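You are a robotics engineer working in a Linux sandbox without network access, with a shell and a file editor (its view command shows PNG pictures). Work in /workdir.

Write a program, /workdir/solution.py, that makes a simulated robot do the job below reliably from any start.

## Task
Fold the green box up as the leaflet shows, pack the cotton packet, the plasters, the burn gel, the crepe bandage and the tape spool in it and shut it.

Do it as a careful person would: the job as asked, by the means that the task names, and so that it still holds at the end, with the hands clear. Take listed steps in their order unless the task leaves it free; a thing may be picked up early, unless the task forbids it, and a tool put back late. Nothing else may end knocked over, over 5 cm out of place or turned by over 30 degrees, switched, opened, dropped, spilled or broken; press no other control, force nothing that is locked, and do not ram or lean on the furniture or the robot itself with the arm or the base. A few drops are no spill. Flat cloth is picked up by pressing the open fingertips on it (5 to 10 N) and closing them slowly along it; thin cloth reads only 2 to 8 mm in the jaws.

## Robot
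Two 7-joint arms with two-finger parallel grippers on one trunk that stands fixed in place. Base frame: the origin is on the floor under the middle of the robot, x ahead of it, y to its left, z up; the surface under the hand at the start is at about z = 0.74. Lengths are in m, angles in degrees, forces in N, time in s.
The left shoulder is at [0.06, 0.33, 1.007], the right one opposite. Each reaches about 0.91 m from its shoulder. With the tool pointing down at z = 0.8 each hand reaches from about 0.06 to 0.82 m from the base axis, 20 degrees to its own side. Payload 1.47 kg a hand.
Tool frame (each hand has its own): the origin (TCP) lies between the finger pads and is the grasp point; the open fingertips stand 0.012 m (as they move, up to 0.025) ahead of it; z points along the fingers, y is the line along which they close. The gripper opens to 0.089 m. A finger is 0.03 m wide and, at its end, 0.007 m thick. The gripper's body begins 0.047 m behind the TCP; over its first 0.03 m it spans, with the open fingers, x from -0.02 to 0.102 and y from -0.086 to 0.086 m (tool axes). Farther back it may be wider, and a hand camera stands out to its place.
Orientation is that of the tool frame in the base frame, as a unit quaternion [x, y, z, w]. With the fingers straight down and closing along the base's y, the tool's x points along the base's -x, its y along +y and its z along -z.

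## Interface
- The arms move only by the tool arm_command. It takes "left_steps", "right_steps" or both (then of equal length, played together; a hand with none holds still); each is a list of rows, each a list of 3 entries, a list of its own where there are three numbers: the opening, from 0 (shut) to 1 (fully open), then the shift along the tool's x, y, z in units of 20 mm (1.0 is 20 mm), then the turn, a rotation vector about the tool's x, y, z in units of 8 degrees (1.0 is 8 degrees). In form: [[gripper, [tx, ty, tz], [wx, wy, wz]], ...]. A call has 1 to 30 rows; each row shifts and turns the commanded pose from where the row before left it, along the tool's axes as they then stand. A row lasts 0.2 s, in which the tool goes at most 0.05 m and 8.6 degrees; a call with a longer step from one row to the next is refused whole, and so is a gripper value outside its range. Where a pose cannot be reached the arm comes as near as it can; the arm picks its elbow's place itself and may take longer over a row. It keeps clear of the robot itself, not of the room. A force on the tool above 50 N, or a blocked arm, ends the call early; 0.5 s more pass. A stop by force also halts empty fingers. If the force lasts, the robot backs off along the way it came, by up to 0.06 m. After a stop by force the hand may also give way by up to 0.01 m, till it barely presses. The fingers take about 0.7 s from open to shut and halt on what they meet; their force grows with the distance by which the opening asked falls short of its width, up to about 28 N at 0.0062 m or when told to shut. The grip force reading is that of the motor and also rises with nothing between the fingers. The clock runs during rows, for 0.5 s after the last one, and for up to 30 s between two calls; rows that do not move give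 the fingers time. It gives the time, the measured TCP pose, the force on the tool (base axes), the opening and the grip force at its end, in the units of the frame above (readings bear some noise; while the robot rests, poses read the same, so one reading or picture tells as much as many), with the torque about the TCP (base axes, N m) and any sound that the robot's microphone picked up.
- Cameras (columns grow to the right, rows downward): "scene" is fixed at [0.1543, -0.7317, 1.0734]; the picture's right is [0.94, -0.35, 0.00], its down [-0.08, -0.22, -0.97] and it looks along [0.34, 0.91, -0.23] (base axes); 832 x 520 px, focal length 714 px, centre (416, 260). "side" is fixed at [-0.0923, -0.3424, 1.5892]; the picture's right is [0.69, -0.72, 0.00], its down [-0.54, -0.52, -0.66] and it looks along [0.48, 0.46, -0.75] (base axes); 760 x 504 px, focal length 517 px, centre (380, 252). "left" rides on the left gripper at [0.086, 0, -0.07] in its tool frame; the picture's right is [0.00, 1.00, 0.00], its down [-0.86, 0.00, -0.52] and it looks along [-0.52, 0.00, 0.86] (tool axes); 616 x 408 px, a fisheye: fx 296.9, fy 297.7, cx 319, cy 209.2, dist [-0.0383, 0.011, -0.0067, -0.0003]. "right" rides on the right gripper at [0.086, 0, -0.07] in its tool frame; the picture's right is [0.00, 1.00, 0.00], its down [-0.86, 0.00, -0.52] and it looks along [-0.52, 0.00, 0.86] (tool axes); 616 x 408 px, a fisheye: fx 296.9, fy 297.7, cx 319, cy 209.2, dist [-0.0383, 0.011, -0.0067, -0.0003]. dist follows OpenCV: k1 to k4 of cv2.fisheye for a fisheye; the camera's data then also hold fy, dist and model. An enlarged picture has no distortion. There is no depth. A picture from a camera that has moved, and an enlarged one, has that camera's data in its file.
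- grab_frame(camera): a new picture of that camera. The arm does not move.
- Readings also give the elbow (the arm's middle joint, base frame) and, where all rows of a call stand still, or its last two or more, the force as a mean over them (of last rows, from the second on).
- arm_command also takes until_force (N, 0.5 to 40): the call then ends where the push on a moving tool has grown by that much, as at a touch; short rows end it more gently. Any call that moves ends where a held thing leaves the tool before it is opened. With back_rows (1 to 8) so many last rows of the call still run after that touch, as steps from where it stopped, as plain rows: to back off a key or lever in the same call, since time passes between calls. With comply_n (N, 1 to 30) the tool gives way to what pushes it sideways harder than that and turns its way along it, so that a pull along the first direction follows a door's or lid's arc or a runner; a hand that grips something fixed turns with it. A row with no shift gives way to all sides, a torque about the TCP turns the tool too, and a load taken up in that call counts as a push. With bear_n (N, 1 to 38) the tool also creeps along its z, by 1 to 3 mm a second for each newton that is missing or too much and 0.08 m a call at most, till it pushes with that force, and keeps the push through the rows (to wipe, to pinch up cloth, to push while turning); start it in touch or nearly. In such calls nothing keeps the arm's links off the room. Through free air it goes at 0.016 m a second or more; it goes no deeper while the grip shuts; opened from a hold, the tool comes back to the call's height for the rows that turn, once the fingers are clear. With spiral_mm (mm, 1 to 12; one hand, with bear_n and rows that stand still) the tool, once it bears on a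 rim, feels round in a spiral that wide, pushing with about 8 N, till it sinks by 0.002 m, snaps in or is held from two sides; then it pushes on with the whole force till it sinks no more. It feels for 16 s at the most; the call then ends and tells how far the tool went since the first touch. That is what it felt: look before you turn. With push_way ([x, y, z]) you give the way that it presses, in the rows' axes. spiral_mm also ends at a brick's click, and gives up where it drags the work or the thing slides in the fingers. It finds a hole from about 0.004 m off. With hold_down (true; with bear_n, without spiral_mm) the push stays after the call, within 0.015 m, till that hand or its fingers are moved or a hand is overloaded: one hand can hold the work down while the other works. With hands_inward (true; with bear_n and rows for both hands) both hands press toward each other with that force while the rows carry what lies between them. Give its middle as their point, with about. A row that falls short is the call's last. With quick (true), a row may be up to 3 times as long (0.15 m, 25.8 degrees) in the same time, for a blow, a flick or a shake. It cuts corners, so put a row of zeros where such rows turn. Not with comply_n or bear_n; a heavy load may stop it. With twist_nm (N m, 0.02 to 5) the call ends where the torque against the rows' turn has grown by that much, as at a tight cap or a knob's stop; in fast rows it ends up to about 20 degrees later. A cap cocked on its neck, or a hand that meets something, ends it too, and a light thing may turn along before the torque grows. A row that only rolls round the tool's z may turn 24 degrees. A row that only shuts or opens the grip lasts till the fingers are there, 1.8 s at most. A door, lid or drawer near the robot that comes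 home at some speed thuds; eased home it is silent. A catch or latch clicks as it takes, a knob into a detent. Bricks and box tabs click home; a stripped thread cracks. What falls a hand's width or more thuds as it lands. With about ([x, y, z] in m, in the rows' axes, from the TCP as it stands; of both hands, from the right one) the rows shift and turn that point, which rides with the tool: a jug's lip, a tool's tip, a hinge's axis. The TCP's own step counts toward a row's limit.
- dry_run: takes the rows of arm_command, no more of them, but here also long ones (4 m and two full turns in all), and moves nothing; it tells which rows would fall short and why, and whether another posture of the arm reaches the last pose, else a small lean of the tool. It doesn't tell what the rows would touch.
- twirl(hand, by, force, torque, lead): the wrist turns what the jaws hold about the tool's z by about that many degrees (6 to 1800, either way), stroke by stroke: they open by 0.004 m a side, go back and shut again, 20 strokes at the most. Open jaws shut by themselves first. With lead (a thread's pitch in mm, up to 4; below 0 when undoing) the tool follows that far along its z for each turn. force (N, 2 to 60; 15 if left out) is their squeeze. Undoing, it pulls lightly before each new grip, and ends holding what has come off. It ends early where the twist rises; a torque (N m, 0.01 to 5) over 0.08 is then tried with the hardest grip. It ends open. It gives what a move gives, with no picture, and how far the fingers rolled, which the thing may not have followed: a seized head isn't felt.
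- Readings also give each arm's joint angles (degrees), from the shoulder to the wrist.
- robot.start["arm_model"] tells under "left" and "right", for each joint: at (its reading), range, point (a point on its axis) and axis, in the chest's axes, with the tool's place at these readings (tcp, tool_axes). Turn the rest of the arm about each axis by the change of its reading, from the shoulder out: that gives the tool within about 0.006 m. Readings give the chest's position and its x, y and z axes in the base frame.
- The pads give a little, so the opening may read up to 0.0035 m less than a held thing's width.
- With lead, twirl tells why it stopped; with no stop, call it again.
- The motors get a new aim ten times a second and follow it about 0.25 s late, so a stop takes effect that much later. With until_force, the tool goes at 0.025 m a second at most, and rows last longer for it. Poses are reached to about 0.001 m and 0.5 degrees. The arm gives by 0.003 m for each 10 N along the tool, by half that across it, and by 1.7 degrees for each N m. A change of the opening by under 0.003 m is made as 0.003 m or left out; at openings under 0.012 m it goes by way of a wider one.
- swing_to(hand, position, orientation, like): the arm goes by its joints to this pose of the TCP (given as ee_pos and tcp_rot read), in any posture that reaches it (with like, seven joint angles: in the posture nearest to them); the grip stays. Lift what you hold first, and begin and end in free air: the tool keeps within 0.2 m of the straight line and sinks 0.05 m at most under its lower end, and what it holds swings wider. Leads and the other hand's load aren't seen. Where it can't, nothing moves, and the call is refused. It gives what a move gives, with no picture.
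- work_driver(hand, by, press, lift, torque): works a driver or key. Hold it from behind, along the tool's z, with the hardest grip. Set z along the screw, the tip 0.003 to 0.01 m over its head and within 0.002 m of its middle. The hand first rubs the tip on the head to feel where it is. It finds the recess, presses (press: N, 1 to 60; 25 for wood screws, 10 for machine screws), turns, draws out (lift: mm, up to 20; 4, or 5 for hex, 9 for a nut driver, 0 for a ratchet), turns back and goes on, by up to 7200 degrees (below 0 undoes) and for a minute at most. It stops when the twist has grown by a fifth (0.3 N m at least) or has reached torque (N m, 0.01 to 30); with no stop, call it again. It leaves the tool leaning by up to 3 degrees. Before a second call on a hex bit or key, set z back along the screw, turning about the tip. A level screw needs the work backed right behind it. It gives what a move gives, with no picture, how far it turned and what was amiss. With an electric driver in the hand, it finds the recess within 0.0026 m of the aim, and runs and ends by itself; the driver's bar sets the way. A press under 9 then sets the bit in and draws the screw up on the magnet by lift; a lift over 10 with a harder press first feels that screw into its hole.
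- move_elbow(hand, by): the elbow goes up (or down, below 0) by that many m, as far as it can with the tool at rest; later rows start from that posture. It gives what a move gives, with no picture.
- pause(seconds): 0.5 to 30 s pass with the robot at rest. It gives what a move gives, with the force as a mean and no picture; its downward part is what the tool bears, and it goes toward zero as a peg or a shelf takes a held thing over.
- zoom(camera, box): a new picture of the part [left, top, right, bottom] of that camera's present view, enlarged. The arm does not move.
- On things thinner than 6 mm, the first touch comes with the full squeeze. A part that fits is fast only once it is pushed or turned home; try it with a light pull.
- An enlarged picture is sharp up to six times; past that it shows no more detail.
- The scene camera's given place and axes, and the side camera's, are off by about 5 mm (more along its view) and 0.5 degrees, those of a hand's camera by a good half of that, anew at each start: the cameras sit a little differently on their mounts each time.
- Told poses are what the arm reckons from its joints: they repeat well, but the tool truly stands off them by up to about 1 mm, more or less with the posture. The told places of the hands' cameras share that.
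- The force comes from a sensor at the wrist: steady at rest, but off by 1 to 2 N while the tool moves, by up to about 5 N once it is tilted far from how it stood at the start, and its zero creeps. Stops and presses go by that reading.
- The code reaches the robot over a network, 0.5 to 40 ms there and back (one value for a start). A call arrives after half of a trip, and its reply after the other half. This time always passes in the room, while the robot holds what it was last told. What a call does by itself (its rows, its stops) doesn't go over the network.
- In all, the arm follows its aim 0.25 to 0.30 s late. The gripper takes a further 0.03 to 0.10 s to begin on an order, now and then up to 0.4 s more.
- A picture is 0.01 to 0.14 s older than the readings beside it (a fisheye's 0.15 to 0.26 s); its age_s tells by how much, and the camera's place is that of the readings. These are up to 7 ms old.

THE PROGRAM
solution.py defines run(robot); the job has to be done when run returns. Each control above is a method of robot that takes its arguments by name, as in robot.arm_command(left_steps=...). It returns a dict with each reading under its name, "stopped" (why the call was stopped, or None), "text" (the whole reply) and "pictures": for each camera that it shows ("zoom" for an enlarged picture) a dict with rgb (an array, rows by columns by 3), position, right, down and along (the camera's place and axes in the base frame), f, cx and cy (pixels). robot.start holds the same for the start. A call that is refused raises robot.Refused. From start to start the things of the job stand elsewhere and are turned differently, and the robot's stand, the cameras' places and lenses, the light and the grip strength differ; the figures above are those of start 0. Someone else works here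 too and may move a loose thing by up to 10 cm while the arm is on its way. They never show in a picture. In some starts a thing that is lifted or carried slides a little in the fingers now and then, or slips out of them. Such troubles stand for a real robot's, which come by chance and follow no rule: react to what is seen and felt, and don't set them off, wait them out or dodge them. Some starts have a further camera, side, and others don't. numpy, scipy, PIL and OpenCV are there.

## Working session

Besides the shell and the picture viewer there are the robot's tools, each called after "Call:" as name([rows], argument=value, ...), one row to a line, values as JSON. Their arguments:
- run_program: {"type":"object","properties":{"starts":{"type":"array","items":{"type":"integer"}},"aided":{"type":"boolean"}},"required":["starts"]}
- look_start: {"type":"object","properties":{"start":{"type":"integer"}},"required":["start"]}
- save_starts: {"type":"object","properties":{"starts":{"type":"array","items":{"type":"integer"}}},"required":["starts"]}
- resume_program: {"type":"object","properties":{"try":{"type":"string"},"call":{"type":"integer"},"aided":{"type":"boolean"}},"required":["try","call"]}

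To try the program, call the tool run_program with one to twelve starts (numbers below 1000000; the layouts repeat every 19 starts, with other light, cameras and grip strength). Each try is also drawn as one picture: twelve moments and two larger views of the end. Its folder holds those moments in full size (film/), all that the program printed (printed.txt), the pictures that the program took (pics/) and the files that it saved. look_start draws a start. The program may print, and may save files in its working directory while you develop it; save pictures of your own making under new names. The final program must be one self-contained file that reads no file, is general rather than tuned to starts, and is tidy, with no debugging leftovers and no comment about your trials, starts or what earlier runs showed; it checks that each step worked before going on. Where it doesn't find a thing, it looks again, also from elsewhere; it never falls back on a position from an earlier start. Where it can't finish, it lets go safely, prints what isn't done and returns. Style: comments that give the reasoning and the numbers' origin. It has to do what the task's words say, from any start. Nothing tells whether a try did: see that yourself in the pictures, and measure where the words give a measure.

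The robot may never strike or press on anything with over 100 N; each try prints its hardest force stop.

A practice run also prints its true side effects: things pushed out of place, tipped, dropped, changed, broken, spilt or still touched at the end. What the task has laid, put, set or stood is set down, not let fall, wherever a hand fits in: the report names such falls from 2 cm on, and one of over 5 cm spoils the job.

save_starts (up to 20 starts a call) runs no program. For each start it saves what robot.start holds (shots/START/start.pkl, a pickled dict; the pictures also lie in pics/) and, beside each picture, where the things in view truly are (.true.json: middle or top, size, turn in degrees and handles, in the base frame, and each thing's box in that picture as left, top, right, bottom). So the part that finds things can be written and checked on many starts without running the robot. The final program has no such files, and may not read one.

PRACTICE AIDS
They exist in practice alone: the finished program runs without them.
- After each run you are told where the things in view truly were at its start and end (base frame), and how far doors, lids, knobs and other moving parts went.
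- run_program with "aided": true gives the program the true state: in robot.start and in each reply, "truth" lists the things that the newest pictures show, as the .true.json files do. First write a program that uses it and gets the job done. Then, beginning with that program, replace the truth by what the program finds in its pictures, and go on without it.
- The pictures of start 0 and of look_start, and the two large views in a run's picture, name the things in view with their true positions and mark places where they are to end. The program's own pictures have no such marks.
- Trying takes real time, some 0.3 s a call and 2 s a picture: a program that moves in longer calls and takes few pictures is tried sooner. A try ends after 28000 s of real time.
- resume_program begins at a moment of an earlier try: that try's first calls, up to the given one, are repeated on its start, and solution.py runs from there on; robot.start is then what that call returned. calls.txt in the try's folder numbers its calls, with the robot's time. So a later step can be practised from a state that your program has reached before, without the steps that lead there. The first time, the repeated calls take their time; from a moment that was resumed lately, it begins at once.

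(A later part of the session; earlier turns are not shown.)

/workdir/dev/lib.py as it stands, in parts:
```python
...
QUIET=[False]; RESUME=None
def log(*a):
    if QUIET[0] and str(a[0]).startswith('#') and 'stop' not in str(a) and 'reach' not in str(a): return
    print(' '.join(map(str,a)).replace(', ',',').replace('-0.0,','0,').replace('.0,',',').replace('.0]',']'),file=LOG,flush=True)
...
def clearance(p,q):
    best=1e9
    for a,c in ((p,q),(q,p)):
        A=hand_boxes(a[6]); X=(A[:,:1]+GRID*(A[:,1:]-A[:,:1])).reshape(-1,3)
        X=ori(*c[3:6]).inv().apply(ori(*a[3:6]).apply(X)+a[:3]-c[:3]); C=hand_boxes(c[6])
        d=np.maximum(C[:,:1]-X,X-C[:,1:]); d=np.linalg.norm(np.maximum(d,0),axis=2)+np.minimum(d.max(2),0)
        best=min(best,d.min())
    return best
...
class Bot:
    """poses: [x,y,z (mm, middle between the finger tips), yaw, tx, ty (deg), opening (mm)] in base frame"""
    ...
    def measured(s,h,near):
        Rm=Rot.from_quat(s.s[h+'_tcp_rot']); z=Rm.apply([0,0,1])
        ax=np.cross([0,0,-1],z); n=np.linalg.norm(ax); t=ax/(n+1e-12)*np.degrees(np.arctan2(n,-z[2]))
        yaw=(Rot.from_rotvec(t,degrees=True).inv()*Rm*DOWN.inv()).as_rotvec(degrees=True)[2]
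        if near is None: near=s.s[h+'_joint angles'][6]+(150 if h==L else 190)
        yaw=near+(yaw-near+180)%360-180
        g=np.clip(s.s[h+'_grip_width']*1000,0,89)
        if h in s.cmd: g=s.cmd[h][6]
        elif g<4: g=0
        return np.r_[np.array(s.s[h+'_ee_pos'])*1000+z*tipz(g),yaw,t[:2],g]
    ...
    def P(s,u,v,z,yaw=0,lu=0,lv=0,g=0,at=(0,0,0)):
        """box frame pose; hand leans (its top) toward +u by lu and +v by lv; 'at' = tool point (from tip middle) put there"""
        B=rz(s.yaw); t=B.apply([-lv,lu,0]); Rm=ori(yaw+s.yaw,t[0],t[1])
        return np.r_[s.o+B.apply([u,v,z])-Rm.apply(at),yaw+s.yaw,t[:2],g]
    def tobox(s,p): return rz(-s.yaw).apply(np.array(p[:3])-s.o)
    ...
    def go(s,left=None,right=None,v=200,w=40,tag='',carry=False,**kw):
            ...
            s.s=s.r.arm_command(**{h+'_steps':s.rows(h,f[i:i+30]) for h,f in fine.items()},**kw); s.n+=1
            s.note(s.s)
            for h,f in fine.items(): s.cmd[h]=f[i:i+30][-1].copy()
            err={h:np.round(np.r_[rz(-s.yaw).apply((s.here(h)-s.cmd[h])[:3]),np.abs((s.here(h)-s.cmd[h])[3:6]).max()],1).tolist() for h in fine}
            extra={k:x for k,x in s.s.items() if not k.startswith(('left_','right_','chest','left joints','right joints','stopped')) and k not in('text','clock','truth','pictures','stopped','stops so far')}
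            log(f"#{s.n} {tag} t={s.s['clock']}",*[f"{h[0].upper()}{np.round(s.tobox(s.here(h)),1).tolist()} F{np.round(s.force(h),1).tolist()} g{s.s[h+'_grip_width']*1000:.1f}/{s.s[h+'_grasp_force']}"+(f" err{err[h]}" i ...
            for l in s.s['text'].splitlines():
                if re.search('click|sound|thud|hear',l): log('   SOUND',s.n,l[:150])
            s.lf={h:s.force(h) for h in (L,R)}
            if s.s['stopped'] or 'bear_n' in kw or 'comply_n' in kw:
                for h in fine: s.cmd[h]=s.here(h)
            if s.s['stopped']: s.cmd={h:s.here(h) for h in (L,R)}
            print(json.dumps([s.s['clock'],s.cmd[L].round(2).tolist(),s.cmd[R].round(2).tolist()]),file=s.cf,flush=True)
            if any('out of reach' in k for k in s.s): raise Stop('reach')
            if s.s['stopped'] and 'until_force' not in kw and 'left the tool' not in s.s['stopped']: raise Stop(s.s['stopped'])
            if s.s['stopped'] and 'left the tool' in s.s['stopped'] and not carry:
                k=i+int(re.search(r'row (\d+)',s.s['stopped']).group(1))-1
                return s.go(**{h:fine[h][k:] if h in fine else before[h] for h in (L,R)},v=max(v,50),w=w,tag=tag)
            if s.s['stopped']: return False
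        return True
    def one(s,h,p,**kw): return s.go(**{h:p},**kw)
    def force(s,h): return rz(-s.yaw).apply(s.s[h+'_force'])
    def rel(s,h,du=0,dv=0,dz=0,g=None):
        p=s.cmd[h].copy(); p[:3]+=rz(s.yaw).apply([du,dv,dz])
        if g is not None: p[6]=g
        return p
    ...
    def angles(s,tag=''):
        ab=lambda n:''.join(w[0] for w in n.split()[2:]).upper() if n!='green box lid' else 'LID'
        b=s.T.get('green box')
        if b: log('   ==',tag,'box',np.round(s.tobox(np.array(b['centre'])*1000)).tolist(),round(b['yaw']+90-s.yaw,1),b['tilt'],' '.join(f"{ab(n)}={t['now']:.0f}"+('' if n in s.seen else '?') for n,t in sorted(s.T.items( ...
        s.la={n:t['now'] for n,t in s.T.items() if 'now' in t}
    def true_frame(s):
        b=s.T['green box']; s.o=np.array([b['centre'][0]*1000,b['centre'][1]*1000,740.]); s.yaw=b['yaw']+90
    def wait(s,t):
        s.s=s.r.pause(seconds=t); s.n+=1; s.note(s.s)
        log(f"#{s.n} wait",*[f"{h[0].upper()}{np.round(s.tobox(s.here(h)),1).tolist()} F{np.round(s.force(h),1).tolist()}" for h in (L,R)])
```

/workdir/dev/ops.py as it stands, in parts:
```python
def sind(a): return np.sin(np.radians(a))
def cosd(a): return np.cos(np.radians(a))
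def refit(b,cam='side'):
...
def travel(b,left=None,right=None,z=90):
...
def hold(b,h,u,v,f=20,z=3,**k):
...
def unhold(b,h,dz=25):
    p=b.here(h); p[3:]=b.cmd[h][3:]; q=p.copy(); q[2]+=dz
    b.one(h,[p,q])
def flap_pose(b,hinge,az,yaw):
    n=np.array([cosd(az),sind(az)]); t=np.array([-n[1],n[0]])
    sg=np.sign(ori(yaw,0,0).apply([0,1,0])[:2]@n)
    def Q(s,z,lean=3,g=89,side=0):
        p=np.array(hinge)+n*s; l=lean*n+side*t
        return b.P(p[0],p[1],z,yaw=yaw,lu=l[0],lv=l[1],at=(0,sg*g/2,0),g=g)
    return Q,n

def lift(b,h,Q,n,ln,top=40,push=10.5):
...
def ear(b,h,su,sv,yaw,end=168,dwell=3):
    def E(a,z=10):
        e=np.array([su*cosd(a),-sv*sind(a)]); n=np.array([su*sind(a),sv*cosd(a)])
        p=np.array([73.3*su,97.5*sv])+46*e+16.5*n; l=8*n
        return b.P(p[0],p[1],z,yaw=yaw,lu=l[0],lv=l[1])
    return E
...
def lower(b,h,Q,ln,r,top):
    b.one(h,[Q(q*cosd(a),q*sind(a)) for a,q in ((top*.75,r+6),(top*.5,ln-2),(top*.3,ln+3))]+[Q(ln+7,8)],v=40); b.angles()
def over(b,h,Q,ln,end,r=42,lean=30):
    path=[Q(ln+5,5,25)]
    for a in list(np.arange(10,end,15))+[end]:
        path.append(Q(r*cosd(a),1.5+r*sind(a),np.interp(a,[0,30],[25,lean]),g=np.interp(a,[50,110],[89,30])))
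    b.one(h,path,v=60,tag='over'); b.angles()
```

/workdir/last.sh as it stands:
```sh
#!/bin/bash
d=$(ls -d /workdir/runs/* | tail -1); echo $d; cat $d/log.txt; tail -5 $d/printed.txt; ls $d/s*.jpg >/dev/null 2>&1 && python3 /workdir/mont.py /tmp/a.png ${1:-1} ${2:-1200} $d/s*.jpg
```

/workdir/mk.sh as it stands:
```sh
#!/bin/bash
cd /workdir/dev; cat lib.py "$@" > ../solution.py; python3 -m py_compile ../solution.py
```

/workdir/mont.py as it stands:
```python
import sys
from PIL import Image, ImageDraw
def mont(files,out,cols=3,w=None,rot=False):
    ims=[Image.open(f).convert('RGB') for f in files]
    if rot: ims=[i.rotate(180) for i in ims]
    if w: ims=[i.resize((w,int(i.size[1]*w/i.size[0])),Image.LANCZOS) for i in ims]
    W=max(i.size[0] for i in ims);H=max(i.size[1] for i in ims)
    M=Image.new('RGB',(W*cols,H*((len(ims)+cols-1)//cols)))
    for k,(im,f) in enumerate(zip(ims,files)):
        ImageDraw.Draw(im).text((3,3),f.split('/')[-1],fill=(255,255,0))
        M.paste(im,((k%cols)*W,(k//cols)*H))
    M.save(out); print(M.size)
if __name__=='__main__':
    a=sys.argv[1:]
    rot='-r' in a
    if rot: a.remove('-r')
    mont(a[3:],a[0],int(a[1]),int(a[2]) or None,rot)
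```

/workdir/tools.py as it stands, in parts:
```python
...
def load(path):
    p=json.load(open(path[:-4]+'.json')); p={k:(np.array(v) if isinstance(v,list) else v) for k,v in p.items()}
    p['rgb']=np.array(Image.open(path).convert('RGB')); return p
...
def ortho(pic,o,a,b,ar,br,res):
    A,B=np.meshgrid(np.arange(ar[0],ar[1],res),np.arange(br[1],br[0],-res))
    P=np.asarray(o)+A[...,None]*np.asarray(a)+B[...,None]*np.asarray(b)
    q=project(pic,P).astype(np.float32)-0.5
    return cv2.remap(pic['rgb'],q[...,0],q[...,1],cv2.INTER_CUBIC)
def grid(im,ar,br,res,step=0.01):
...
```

```bash
cd /workdir && mkdir -p /tmp/w && cat > /tmp/w/t1.py <<'E'
import os; os.chdir('/tmp/w')
exec(open('/workdir/dev/lib.py').read()); exec(open('/workdir/dev/ops.py').read())
b=Bot.__new__(Bot); b.o=np.array([0,0,0.]); b.yaw=0
Q,n=flap_pose(b,(0,96.3),90,180)
r=42
path=[Q(44*cosd(a),44*sind(a)) for a in (20,42)]+[Q(r*cosd(a),1.5+r*sind(a),np.interp(a,[0,30],[25,30]),g=np.interp(a,[50,110],[89,30])) for a in range(10,164,15)]
for yaw in (90,45,30,0,-180,-210,-225):
  for v,lv in ((-35,-20),(-35,-28),(-50,-20),(-50,-28),(-65,-20)):
    H=b.P(0,v,7,yaw=yaw,lv=lv)
    print(yaw,v,lv,[int(clearance(p,H)) for p in path])
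E
python3 /tmp/w/t1.py
```

```text
90 -35 -20 [25, 16, 59, 56, 49, 45, 48, 51, 52, 47, 37, 31, 30]
90 -35 -28 [42, 32, 75, 72, 66, 62, 65, 67, 67, 63, 53, 47, 45]
90 -50 -20 [40, 31, 74, 71, 64, 60, 63, 66, 66, 62, 52, 45, 43]
90 -50 -28 [57, 47, 90, 87, 81, 77, 80, 82, 82, 78, 68, 62, 59]
90 -65 -20 [55, 46, 89, 85, 79, 75, 78, 81, 81, 77, 67, 60, 57]
45 -35 -20 [10, 1, 40, 41, 40, 37, 40, 41, 40, 36, 27, 22, 14]
45 -35 -28 [23, 14, 53, 53, 51, 49, 51, 51, 51, 49, 41, 32, 24]
45 -50 -20 [25, 16, 55, 56, 54, 52, 54, 55, 54, 51, 42, 36, 28]
45 -50 -28 [38, 29, 68, 68, 65, 63, 65, 66, 66, 64, 55, 46, 39]
45 -65 -20 [40, 31, 70, 71, 68, 66, 68, 69, 69, 66, 57, 50, 42]
30 -35 -20 [7, 1, 39, 41, 37, 33, 36, 38, 39, 36, 27, 18, 13]
30 -35 -28 [17, 11, 48, 52, 47, 43, 46, 49, 51, 46, 36, 28, 24]
30 -50 -20 [22, 16, 53, 55, 52, 48, 51, 53, 54, 51, 42, 32, 27]
30 -50 -28 [32, 25, 63, 66, 62, 58, 61, 64, 65, 61, 51, 43, 39]
30 -65 -20 [37, 30, 68, 70, 67, 63, 66, 68, 69, 66, 56, 47, 42]
0 -35 -20 [7, 3, 39, 43, 37, 34, 36, 38, 41, 39, 28, 18, 13]
0 -35 -28 [18, 11, 48, 53, 48, 44, 47, 49, 52, 47, 36, 28, 25]
0 -50 -20 [22, 17, 54, 58, 52, 49, 51, 53, 56, 53, 42, 33, 28]
0 -50 -28 [33, 25, 63, 67, 63, 59, 62, 64, 66, 61, 51, 43, 39]
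0 -65 -20 [37, 31, 68, 73, 67, 63, 66, 68, 71, 67, 56, 48, 43]
-180 -35 -20 [7, 3, 39, 43, 37, 34, 36, 38, 41, 39, 28, 18, 13]
-180 -35 -28 [18, 11, 48, 53, 48, 44, 47, 49, 52, 47, 36, 28, 25]
-180 -50 -20 [22, 17, 54, 58, 52, 49, 51, 53, 56, 53, 42, 33, 28]
-180 -50 -28 [33, 25, 63, 67, 63, 59, 62, 64, 66, 61, 51, 43, 39]
-180 -65 -20 [37, 31, 68, 73, 67, 63, 66, 68, 71, 67, 56, 48, 43]
-210 -35 -20 [7, 1, 39, 41, 37, 33, 36, 38, 39, 36, 27, 18, 13]
-210 -35 -28 [17, 11, 48, 52, 47, 43, 46, 49, 51, 46, 36, 28, 24]
-210 -50 -20 [22, 16, 53, 55, 52, 48, 51, 53, 54, 51, 42, 32, 27]
-210 -50 -28 [32, 25, 63, 66, 62, 58, 61, 64, 65, 61, 51, 43, 39]
-210 -65 -20 [37, 30, 68, 70, 67, 63, 66, 68, 69, 66, 56, 47, 42]
-225 -35 -20 [10, 1, 40, 41, 40, 37, 40, 41, 40, 36, 27, 22, 14]
-225 -35 -28 [23, 14, 53, 53, 51, 49, 51, 51, 51, 49, 41, 32, 24]
-225 -50 -20 [25, 16, 55, 56, 54, 52, 54, 55, 54, 51, 42, 36, 28]
-225 -50 -28 [38, 29, 68, 68, 65, 63, 65, 66, 66, 64, 55, 46, 39]
-225 -65 -20 [40, 31, 70, 71, 68, 66, 68, 69, 69, 66, 57, 50, 42]
```

```bash
cd /workdir && ls shots/0 shots/0/pics; python3 - <<'E'
import json,glob
for i in range(19):
    T={}
    for f in glob.glob(f'shots/{i}/**/*.true.json',recursive=True):
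        d=json.load(open(f))
        for t in (d if isinstance(d,list) else d.get('things',d)): T[t['name']]=t
    if i==0:
        for n,t in T.items():
            if not n.startswith('green box '): print(t)
    print(i,[ (n,[round(x*1000) for x in t['centre'][:2]],t.get('yaw')) for n,t in T.items() if n in('green box','goods board') or not any(k in n for k in ('green','cotton','plast','burn','crepe','tape'))], 'side' if glob.glob(f'shots/{i}/pics/*side.png') else '')
E
```

```text
shots/0:
pics
start.pkl

shots/0/pics:
000_left.json
000_left.png
000_left.true.json
000_right.json
000_right.png
000_right.true.json
000_scene.json
000_scene.png
000_scene.true.json
000_side.json
000_side.png
000_side.true.json
{'name': 'green box', 'centre': [0.381, 0.213, 0.741], 'size': [0.193, 0.153, 0.003], 'yaw': -107.0, 'tilt': 0, 'foot_top_z': [0.74, 0.743], 'box': [237, 21, 411, 160]}
{'name': 'cotton packet', 'centre': [0.455, -0.082, 0.761], 'size': [0.078, 0.052, 0.024], 'yaw': -82.0, 'tilt': 0, 'foot_top_z': [0.749, 0.773], 'box': [112, 131, 161, 173]}
{'name': 'plasters', 'centre': [0.373, -0.172, 0.759], 'size': [0.07, 0.042, 0.02], 'yaw': -96.0, 'tilt': 0, 'foot_top_z': [0.749, 0.769], 'box': [68, 92, 114, 133]}
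{'name': 'burn gel', 'centre': [0.265, -0.123, 0.76], 'size': [0.094, 0.028, 0.022], 'yaw': -86.0, 'tilt': 0, 'foot_top_z': [0.749, 0.771], 'box': [72, 22, 134, 68]}
{'name': 'crepe bandage', 'centre': [0.455, -0.178, 0.761], 'size': [0.042, 0.042, 0.025], 'yaw': -90.0, 'tilt': 0, 'foot_top_z': [0.749, 0.774], 'box': [85, 143, 110, 172]}
{'name': 'tape spool', 'centre': [0.358, -0.074, 0.758], 'size': [0.048, 0.048, 0.018], 'yaw': -90.0, 'tilt': 0, 'foot_top_z': [0.749, 0.767], 'box': [112, 74, 149, 114]}
{'name': 'goods board', 'centre': [0.363, -0.124, 0.744], 'size': [0.19, 0.28, 0.009], 'yaw': -90.0, 'tilt': 0, 'foot_top_z': [0.74, 0.749], 'box': [41, -9, 201, 185]}
0 [('green box', [381, 213], -107.0), ('goods board', [363, -124], -90.0)] side
1 [('green box', [397, 182], -103.0), ('goods board', [426, -98], -86.0)] side
2 [('green box', [379, 145], -91.0), ('goods board', [400, -118], -92.0)] side
3 [('green box', [381, 203], -112.0), ('goods board', [414, -114], -90.0)] side
4 [('green box', [405, 203], -107.0), ('goods board', [415, -121], -85.0)] side
5 [('green box', [420, 165], -105.0), ('goods board', [430, -104], -81.0)] side
6 [('green box', [379, 168], -107.0), ('goods board', [382, -121], -79.0)] side
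7 [('green box', [374, 158], -100.0), ('goods board', [377, -109], -96.0)] side
8 [('green box', [396, 154], -104.0), ('goods board', [433, -118], -97.0)] side
9 [('green box', [425, 153], -107.0), ('goods board', [416, -124], -88.0)] side
10 [('green box', [422, 195], -94.0), ('goods board', [431, -85], -91.0)] side
11 [('green box', [443, 160], -105.0), ('goods board', [434, -122], -84.0)] side
12 [('green box', [416, 166], -76.0)] side
13 [('green box', [394, 187], -97.0), ('goods board', [429, -102], -91.0)] side
14 [('green box', [445, 154], -110.0), ('goods board', [427, -108], -83.0)] side
15 [('green box', [367, 153], -87.0), ('goods board', [420, -106], -81.0)] side
16 [('green box', [388, 188], -118.0), ('goods board', [396, -116], -86.0)] side
17 [('green box', [406, 213], -92.0), ('goods board', [378, -112], -94.0)] side
18 [('green box', [443, 185], -101.0)] side
```

```bash
cd /workdir && python3 mont.py /tmp/a.png 4 480 shots/{0,1,2,3,4,5,6,7,8,9,10,11,12,13,14,15,16,17,18}/pics/000_side.png
```

```text
(1920, 1590)
```

View /tmp/a.png

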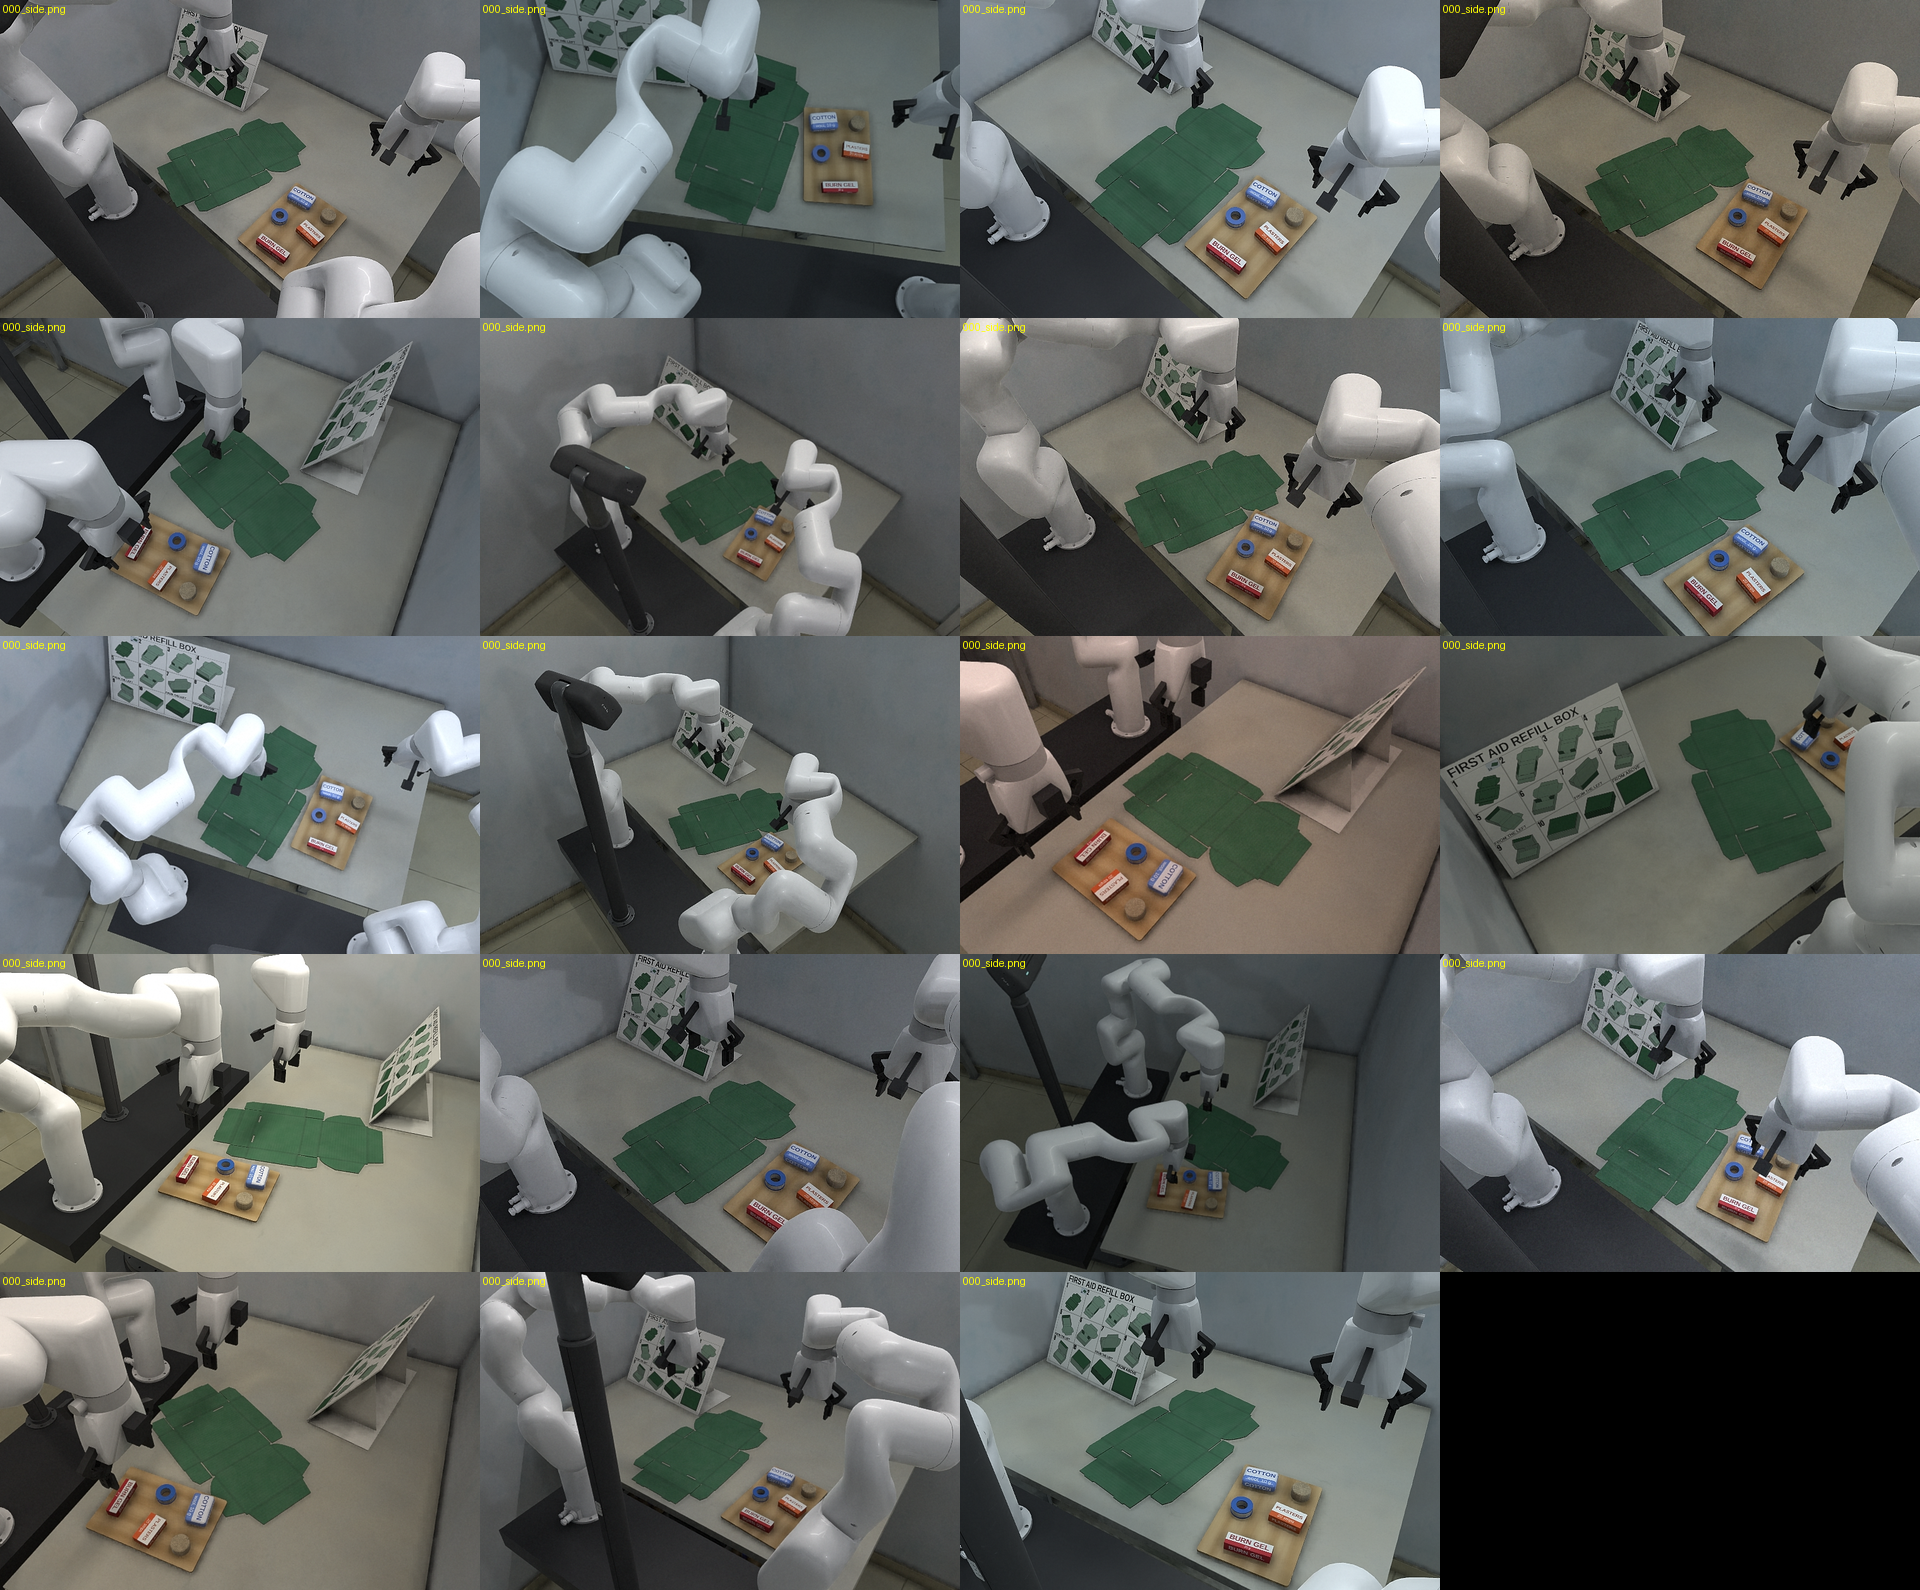

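```bash
cd /workdir && python3 - <<'E'
s=open('dev/lib.py').read()
s=s.replace("near=s.s[h+'_joint angles'][6]+(150 if h==L else 190)","near=s.s[h+'_joint angles'][6]+150 if h==L else -115-s.s[h+'_joint angles'][6]")
s=s.replace("            s.lf={h:s.force(h) for h in (L,R)}\n","""            s.lf={h:s.force(h) for h in (L,R)}
            for h in fine:
                q=np.array(s.s[h+'_joint angles']); m=np.minimum(q-[-175,-116,-175,-3,-175,-95,-175],np.array([175,118,175,181,175,178,175])-q)
                if m.min()<12: log('JOINT',s.n,h,q.tolist())
""")
open('dev/lib.py','w').write(s)
E
cat > dev/e5.py <<'E'
HY={L:180,R:0}; FY={L:180,R:0}
def drag(b,x,y,yaw,u=30):
    P=b.P
    travel(b,P(u,0,15,yaw=180,g=89))
    hold(b,L,u,0,f=8,yaw=180,g=89)
    z=b.tobox(b.cmd[L])[2]
    b.o=np.array([x,y,740.]); b.yaw=yaw
    b.go(P(u,0,z,yaw=180,g=89),v=50,w=15,tag='drag')
    b.go(b.rel(L,dz=30)); refit(b)
def flank(b,u,v,ln,top,end,r,dwell=10,push=10.5):
    P=b.P
    for h,o,s in ((L,R,1),(R,L,-1)):
        Q,n=flap_pose(b,(u,v*s),90*s,FY[h])
        k=dict(yaw=HY[o],lv=-22*s)
        travel(b,**{h:Q(ln+8,15),o:P(u,-55*s,20,**k)})
        hold(b,o,u,-55*s,f=27,**k)
        q=lift(b,h,Q,n,ln,top=top,push=push)
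        lower(b,h,Q,ln,q,top)
        over(b,h,Q,ln,end,r=r)
        b.wait(dwell)
        b.one(h,[Q(-20,ln-9,30,g=30),Q(20,ln+10,20,g=30)],v=80); b.angles('rel')
        unhold(b,o); refit(b,None)
def ears(b,su):
    P=b.P
    for h,o,s in ((R,L,-1),(L,R,1)):
        E=ear(b,h,su,s,FY[h])
        k=dict(yaw=HY[o],lv=-20*s,lu=-10*su)
        travel(b,**{h:E(-55),o:P(-25*su,-40*s,20,**k)})
        hold(b,o,-25*su,-40*s,**k)
        b.one(h,[E(a) for a in np.linspace(-45,168,15)],v=80); b.angles()
        b.wait(1)
        b.one(h,[E(a) for a in np.linspace(150,80,4)],v=100); b.angles('rel')
        unhold(b,o); refit(b,None)
def square(b):
    S=lambda s,v: b.P(0,s*(v+15),30,yaw=90*s,g=89,lv=4*s)
    S=lambda s,v: b.P(0,s*(v+13),25,yaw=90+90*s,g=0,lv=0)
    travel(b,S(1,115),S(-1,115))
    b.go(S(1,96),S(-1,96),v=30,tag='square'); b.angles()
    b.go(S(1,110),S(-1,110)); b.angles('sq'); refit(b,None)
def chain(a,be,d):
    return np.array([-77-52.5*cosd(a)-d*cosd(a+be),1.5+52.5*sind(a)+d*sind(a+be)])
def front_up(b):
    P=b.P
    Q,n=flap_pose(b,(-77,-10),180,-90)
    k=dict(yaw=180,lu=22,lv=15)
    travel(b,P(55,25,20,**k),Q(118,15))
    hold(b,L,55,25,f=27,**k)
    r=lift(b,R,Q,n,111,top=32,push=10)
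    lower(b,R,Q,111,r,32)
    r=lift(b,R,Q,n,111,top=26,push=8)
    def A(a,be,l,g=89):
        u,z=chain(a,be,56); return Q(-77-u-4,z-2,l,g=g)
    for w in ((16,42,3),(22,55,3),(32,68,6),(45,80,10),(60,95,15,70)):
        b.one(R,A(*w),v=40,w=15)
    b.angles()
    b.wait(4)
    b.one(R,[A(45,70,10),A(30,50,5),Q(100,85,3)],v=80); b.angles('rel'); refit(b)
def roll(b):
    P=b.P
    def I(u,z,lean,g): return P(u,0,z,yaw=-90,lu=-lean,lv=np.interp(u,[-110,-45],[-10,0]),g=g,at=(0,g/2,0))
    def A(a,be,l,g,o):
        u,z=chain(a,be,46)+o*np.array([-sind(a+be),-cosd(a+be)]); return I(u,z,l,g)
    b.one(R,[b.rel(R,dz=25),I(-144,110,0,20),I(-144,70,0,20)])
    b.one(R,[A(*w) for w in ((45,58,5,30,12),(62,66,10,55,9),(76,76,18,70,6),(84,84,20,70,5))],v=50,w=20); b.angles()
    b.one(R,A(88,88,20,55,4),v=25); b.angles()
    M=lambda u,z,l,g: P(u,0,z,yaw=-90,lu=-l,g=g)
    b.one(R,[M(*w) for w in ((-58,43,18,50),(-58.5,37.5,10,42),(-60.5,34.5,0,36),(-65,31.5,-6,32),(-69,28.5,-9,27))],v=25,w=15); b.angles()
    for w in ((-70,29,-5,14),(-70,30,0,5),(-72,30,5,2),(-73,30,9,2),(-73,29,0,2)):
        b.one(R,M(*w),v=25,w=15); b.angles()
    b.one(R,b.rel(R,g=30)); b.angles()
    b.one(R,[M(-73,70,0,30),M(-73,70,0,0),M(-73,62,0,0)]); b.angles()
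    hold(b,R,-72,0,z=56,f=15,yaw=-90); b.angles()
    unhold(b,R); b.angles('seated')
def run(robot):
    b=Bot(robot); P=b.P
    QUIET[0]=True
    b.true_frame(); drag(b,420,200,-12); flank(b,0,96.3,54,42,163,42); ears(b,-1); square(b); front_up(b); QUIET[0]=False; roll(b)
    unhold(b,L,80); refit(b)
E
./mk.sh ops.py e5.py
```

```text
(no output)
```

Call:
run_program(starts=[0], aided=true)

```text
start 0: the program crashed; ended at 47 s after 24 calls; force stops 1, the hardest at 54 N; side effects: aid box left side is still touched; picture: runs/036_start0/film.png
truly, at the start (base frame, m): green box middle [0.381, 0.213, 0.741], turned -107.0 degrees; cotton packet middle [0.455, -0.082, 0.761], turned -82.0 degrees; green box inside top [0.383, 0.213, 0.743], turned -107.0 degrees; plasters middle [0.373, -0.172, 0.759], turned -96.0 degrees; burn gel middle [0.265, -0.123, 0.76], turned -86.0 degrees; crepe bandage middle [0.455, -0.178, 0.761], turned -90.0 degrees; tape spool middle [0.358, -0.074, 0.758], turned -90.0 degrees; goods board middle [0.363, -0.124, 0.744], turned -90.0 degrees; green box back wall middle [0.48, 0.183, 0.741], turned to -0.0 degrees (shut 90.0, open 0.0); green box left side middle [0.418, 0.331, 0.741], turned to 0.0 degrees (shut 90.0, open 0.0); green box front wall middle [0.283, 0.244, 0.741], turned to -0.0 degrees (shut 90.0, open 0.0); green box right side middle [0.345, 0.095, 0.741], turned to 0.0 degrees (shut 90.0, open 0.0); green box left back ear middle [0.516, 0.3, 0.741], turned to 0.0 degrees (shut 90.0, open 0.0); green box right back ear middle [0.443, 0.065, 0.741], turned to 0.0 degrees (shut 90.0, open 0.0); green box wall top middle [0.254, 0.253, 0.741], turned to -0.0 degrees (shut 90.0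, open 0.0); green box right lid wing middle [0.544, 0.045, 0.741], turned to 0.0 degrees (shut 90.0, open 0.0)
truly, at the end (base frame, m): green box middle [0.424, 0.201, 0.742], turned -103.0 degrees; cotton packet middle [0.455, -0.082, 0.761], turned -82.0 degrees; green box inside top [0.426, 0.2, 0.743], turned -103.0 degrees; plasters middle [0.373, -0.172, 0.759], turned -96.0 degrees; burn gel middle [0.265, -0.123, 0.76], turned -86.0 degrees; crepe bandage middle [0.455, -0.178, 0.761], turned -90.0 degrees; tape spool middle [0.358, -0.074, 0.758], turned -90.0 degrees; green box right side middle [0.396, 0.081, 0.742], turned to 0.0 degrees (shut 90.0, open 0.0); green box left side middle [0.446, 0.294, 0.768], turned to 90.6 degrees (shut 90.0, open 0.0); green box right front ear middle [0.296, 0.105, 0.742], turned to 0.0 degrees (shut 90.0, open 0.0); green box left back ear middle [0.544, 0.289, 0.768], turned to -37.0 degrees (shut 90.0, open 0.0); green box left front ear middle [0.357, 0.334, 0.768], turned to -37.1 degrees (shut 90.0, open 0.0); green box right back ear middle [0.495, 0.057, 0.742], turned to 0.0 degrees (shut 90.0, open 0.0); green box back wall middle [0.525, 0.177, 0.742], turned to 0.0 degrees (shut 90.0, open 0.0); green box front wall middle [0.324, 0.225, 0.742], turned to 0.0 degrees (shut 90.0, open 0.0); green box wall top middle [0.295, 0.231, 0.742], turned to -0.0 degrees (shut 90.0, open 0.0)
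truly, parts that move: green box back wall turns from 90 (shut) to 0 (open) degrees: -0 at the start, -0 to -0 on the way, 0 at the end; green box left side turns from 90 (shut) to 0 (open) degrees: 0 at the start, 0 to 157.6 on the way, 90.6 at the end; green box front wall turns from 90 (shut) to 0 (open) degrees: -0 at the start, -0 to -0 on the way, 0 at the end; green box right side turns from 90 (shut) to 0 (open) degrees: 0 at the start, 0 to 0 on the way, 0 at the end; green box left back ear turns from 90 (shut) to 0 (open) degrees: 0 at the start, -67.7 to 0 on the way, -37 at the end; green box right back ear turns from 90 (shut) to 0 (open) degrees: 0 at the start, 0 to 0 on the way, 0 at the end; green box wall top turns from 90 (shut) to 0 (open) degrees: -0 at the start, -0 to -0 on the way, -0 at the end; green box right lid wing turns from 90 (shut) to 0 (open) degrees: 0 at the start, 0 to 0 on the way, 0 at the end
Traceback (most recent call last):
  File "solution.py", line 296, in run
    b.true_frame(); drag(b,420,200,-12); flank(b,0,96.3,54,42,163,42); ears(b,-1); square(b); front_up(b); QUIET[0]=False; roll(b)
                                         ~~~~~^^^^^^^^^^^^^^^^^^^^^^^
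  File "solution.py", line 235, in flank
    hold(b,o,u,-55*s,f=27,**k)
    ~~~~^^^^^^^^^^^^^^^^^^^^^^
  File "solution.py", line 172, in hold
    b.one(h,b.P(u,v,z+low-f*0.3,**k),v=40)
    ~~~~~^^^^^^^^^^^^^^^^^^^^^^^^^^^^^^^^^
  File "solution.py", line 110, in one
    def one(s,h,p,**kw): return s.go(**{h:p},**kw)
                                ~~~~^^^^^^^^^^^^^^
  File "solution.py", line 104, in go
    if s.s['stopped'] and 'until_force' not in kw and 'left the tool' not in s.s['stopped']: raise Stop(s.s['stopped'])
                                                                                             ^^^^^^^^^^^^^^^^^^^^^^^^^^
<run_path>.Stop: stopped in row 4 (left hand): the force on the tool passed its limit at 54 N (the readings are from after the stop); the commanded pose is now the measured one
```

```bash
cd /workdir && ./last.sh
```

```text
/workdir/runs/036_start0
hold left 3 [30.9,0.7,2.7] [-2.4,-1.5,9]
frame [418.6,200,740] -13.5
hold right 11 [0.7,-54,2.8] [-0.5,-3.5,28.9]
lift 0 True 42 48 [-1.7,10.3,3.8]
   ==  box [0,2,1] -0.5 0 LS=41
   ==  box [0,2,1] -0.5 0 LS=15
   ==  box [0,2,1] -0.5 0 LBE=-30 LFE=-30 LS=148
   == rel box [0,2,1] -0.5 0 LBE=-37 LFE=-37 LS=94
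frame [418.4,200.6,740] -13.4
#24  t=46.6 L[8,58.2,15.8] F[-0.1,-0.1,0.1] g0.0/0.0 stopped in row 4 (left hand): the force on the tool passed its limit at 54 N (the readings are from after the stop) 
                                ~~~~^^^^^^^^^^^^^^
  File "solution.py", line 104, in go
    if s.s['stopped'] and 'until_force' not in kw and 'left the tool' not in s.s['stopped']: raise Stop(s.s['stopped'])
                                                                                             ^^^^^^^^^^^^^^^^^^^^^^^^^^
<run_path>.Stop: stopped in row 4 (left hand): the force on the tool passed its limit at 54 N (the readings are from after the stop); the commanded pose is now the measured one
```

```bash
cd /workdir && cat > dev/model.py <<'E'
def mirror(half): return half+[(u,-v) for u,v in half[::-1]]
# name: (parent, hinge point, outward direction, outline) on the flat blank
PANELS={'base':(None,None,None,mirror([(-77,96.3),(77,96.3)])),
 'FW':('base',(-77,0),(-1,0),mirror([(-77,97.5),(-129.5,97.5)])),
 'WT':('FW',(-129.5,0),(-1,0),mirror([(-129.5,94),(-136.8,94)])),
 'IW':('WT',(-136.8,0),(-1,0),mirror([(-136.8,94),(-188,94)])),
 'BW':('base',(77,0),(1,0),mirror([(77,97.5),(129.2,97.5)])),
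 'LID':('BW',(129.2,0),(1,0),mirror([(129.2,91.7),(272.8,91.7)])),
 'LF':('LID',(272.8,0),(1,0),mirror([(272.8,87),(319,76)]))}
for n,s in (('L',1),('R',-1)):
    PANELS[n+'S']=('base',(0,96.3*s),(0,s),[(-73.3,96.3*s),(-73.3,150*s),(73.3,150*s),(73.3,96.3*s)])
    for m,t in (('B',1),('F',-1)):
        PANELS[n+m+'E']=(n+'S',(73.3*t,0),(t,0),[(u*t,v*s) for u,v in ((73.3,100),(133.5,100),(133.5,139),(115,148),(73.3,148))])
    PANELS[n+'LW']=('LID',(0,91.7*s),(0,s),[(u,v*s) for u,v in ((135,91.7),(138,103),(146,114),(166,128),(188,137.5),(250,137.5),(266,91.7))])
def panel_frame(n,ang):
    par,p,d,_=PANELS[n]
    if par is None: return np.eye(3),np.array([0,0,1.5])
    M,t=panel_frame(par,ang); p=np.r_[p,0.]
    Q=Rot.from_rotvec(np.array([d[1],-d[0],0.])*ang.get(n,0),degrees=True).as_matrix()
    return M@Q,t+M@(p-Q@p)
def panel(n,ang,pts=None):
    M,t=panel_frame(n,ang); pts=np.array(PANELS[n][3] if pts is None else pts,float)
    return pts@M[:,:pts.shape[-1]].T+t
E
cat > /tmp/w/t2.py <<'E'
import os,sys; os.chdir('/tmp/w'); sys.path.insert(0,'/workdir')
from tools import *
exec(open('/workdir/dev/lib.py').read()); exec(open('/workdir/dev/model.py').read())
a=np.radians(-17); U=np.array([np.cos(a),np.sin(a),0]); V=np.array([-U[1],U[0],0])
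ims=[]
for k,ar,br in ((24,(.12,.33),(-.16,0)),(26,(.12,.33),(-.16,0)),(25,(.12,.33),(0,.16)),(27,(.12,.33),(0,.16)),(14,(.06,.27),(-.16,0)),(20,(-.2,.01),(-.16,0))):
    p=load(f'/workdir/runs/003_start0/pics/{k:03d}_zoom.png'); res=.0003
    im=ortho(p,[.381,.213,.743],U,V,ar,br,res); im=((im/255.)**.6*255).astype(np.uint8); im=grid(im,ar,br,res)
    for n in PANELS:
        q=panel(n,{})/1000; q=np.c_[(q[:,0]-ar[0])/res,(br[1]-q[:,1])/res]
        cv2.polylines(im,[q.round().astype(np.int32)],True,(255,0,0),1)
    ims.append(im[:533,:700])
Image.fromarray(np.vstack([np.hstack(ims[i:i+2]) for i in (0,2,4)])).save('/tmp/a.png')
E
python3 /tmp/w/t2.py
```

```text
(no output)
```

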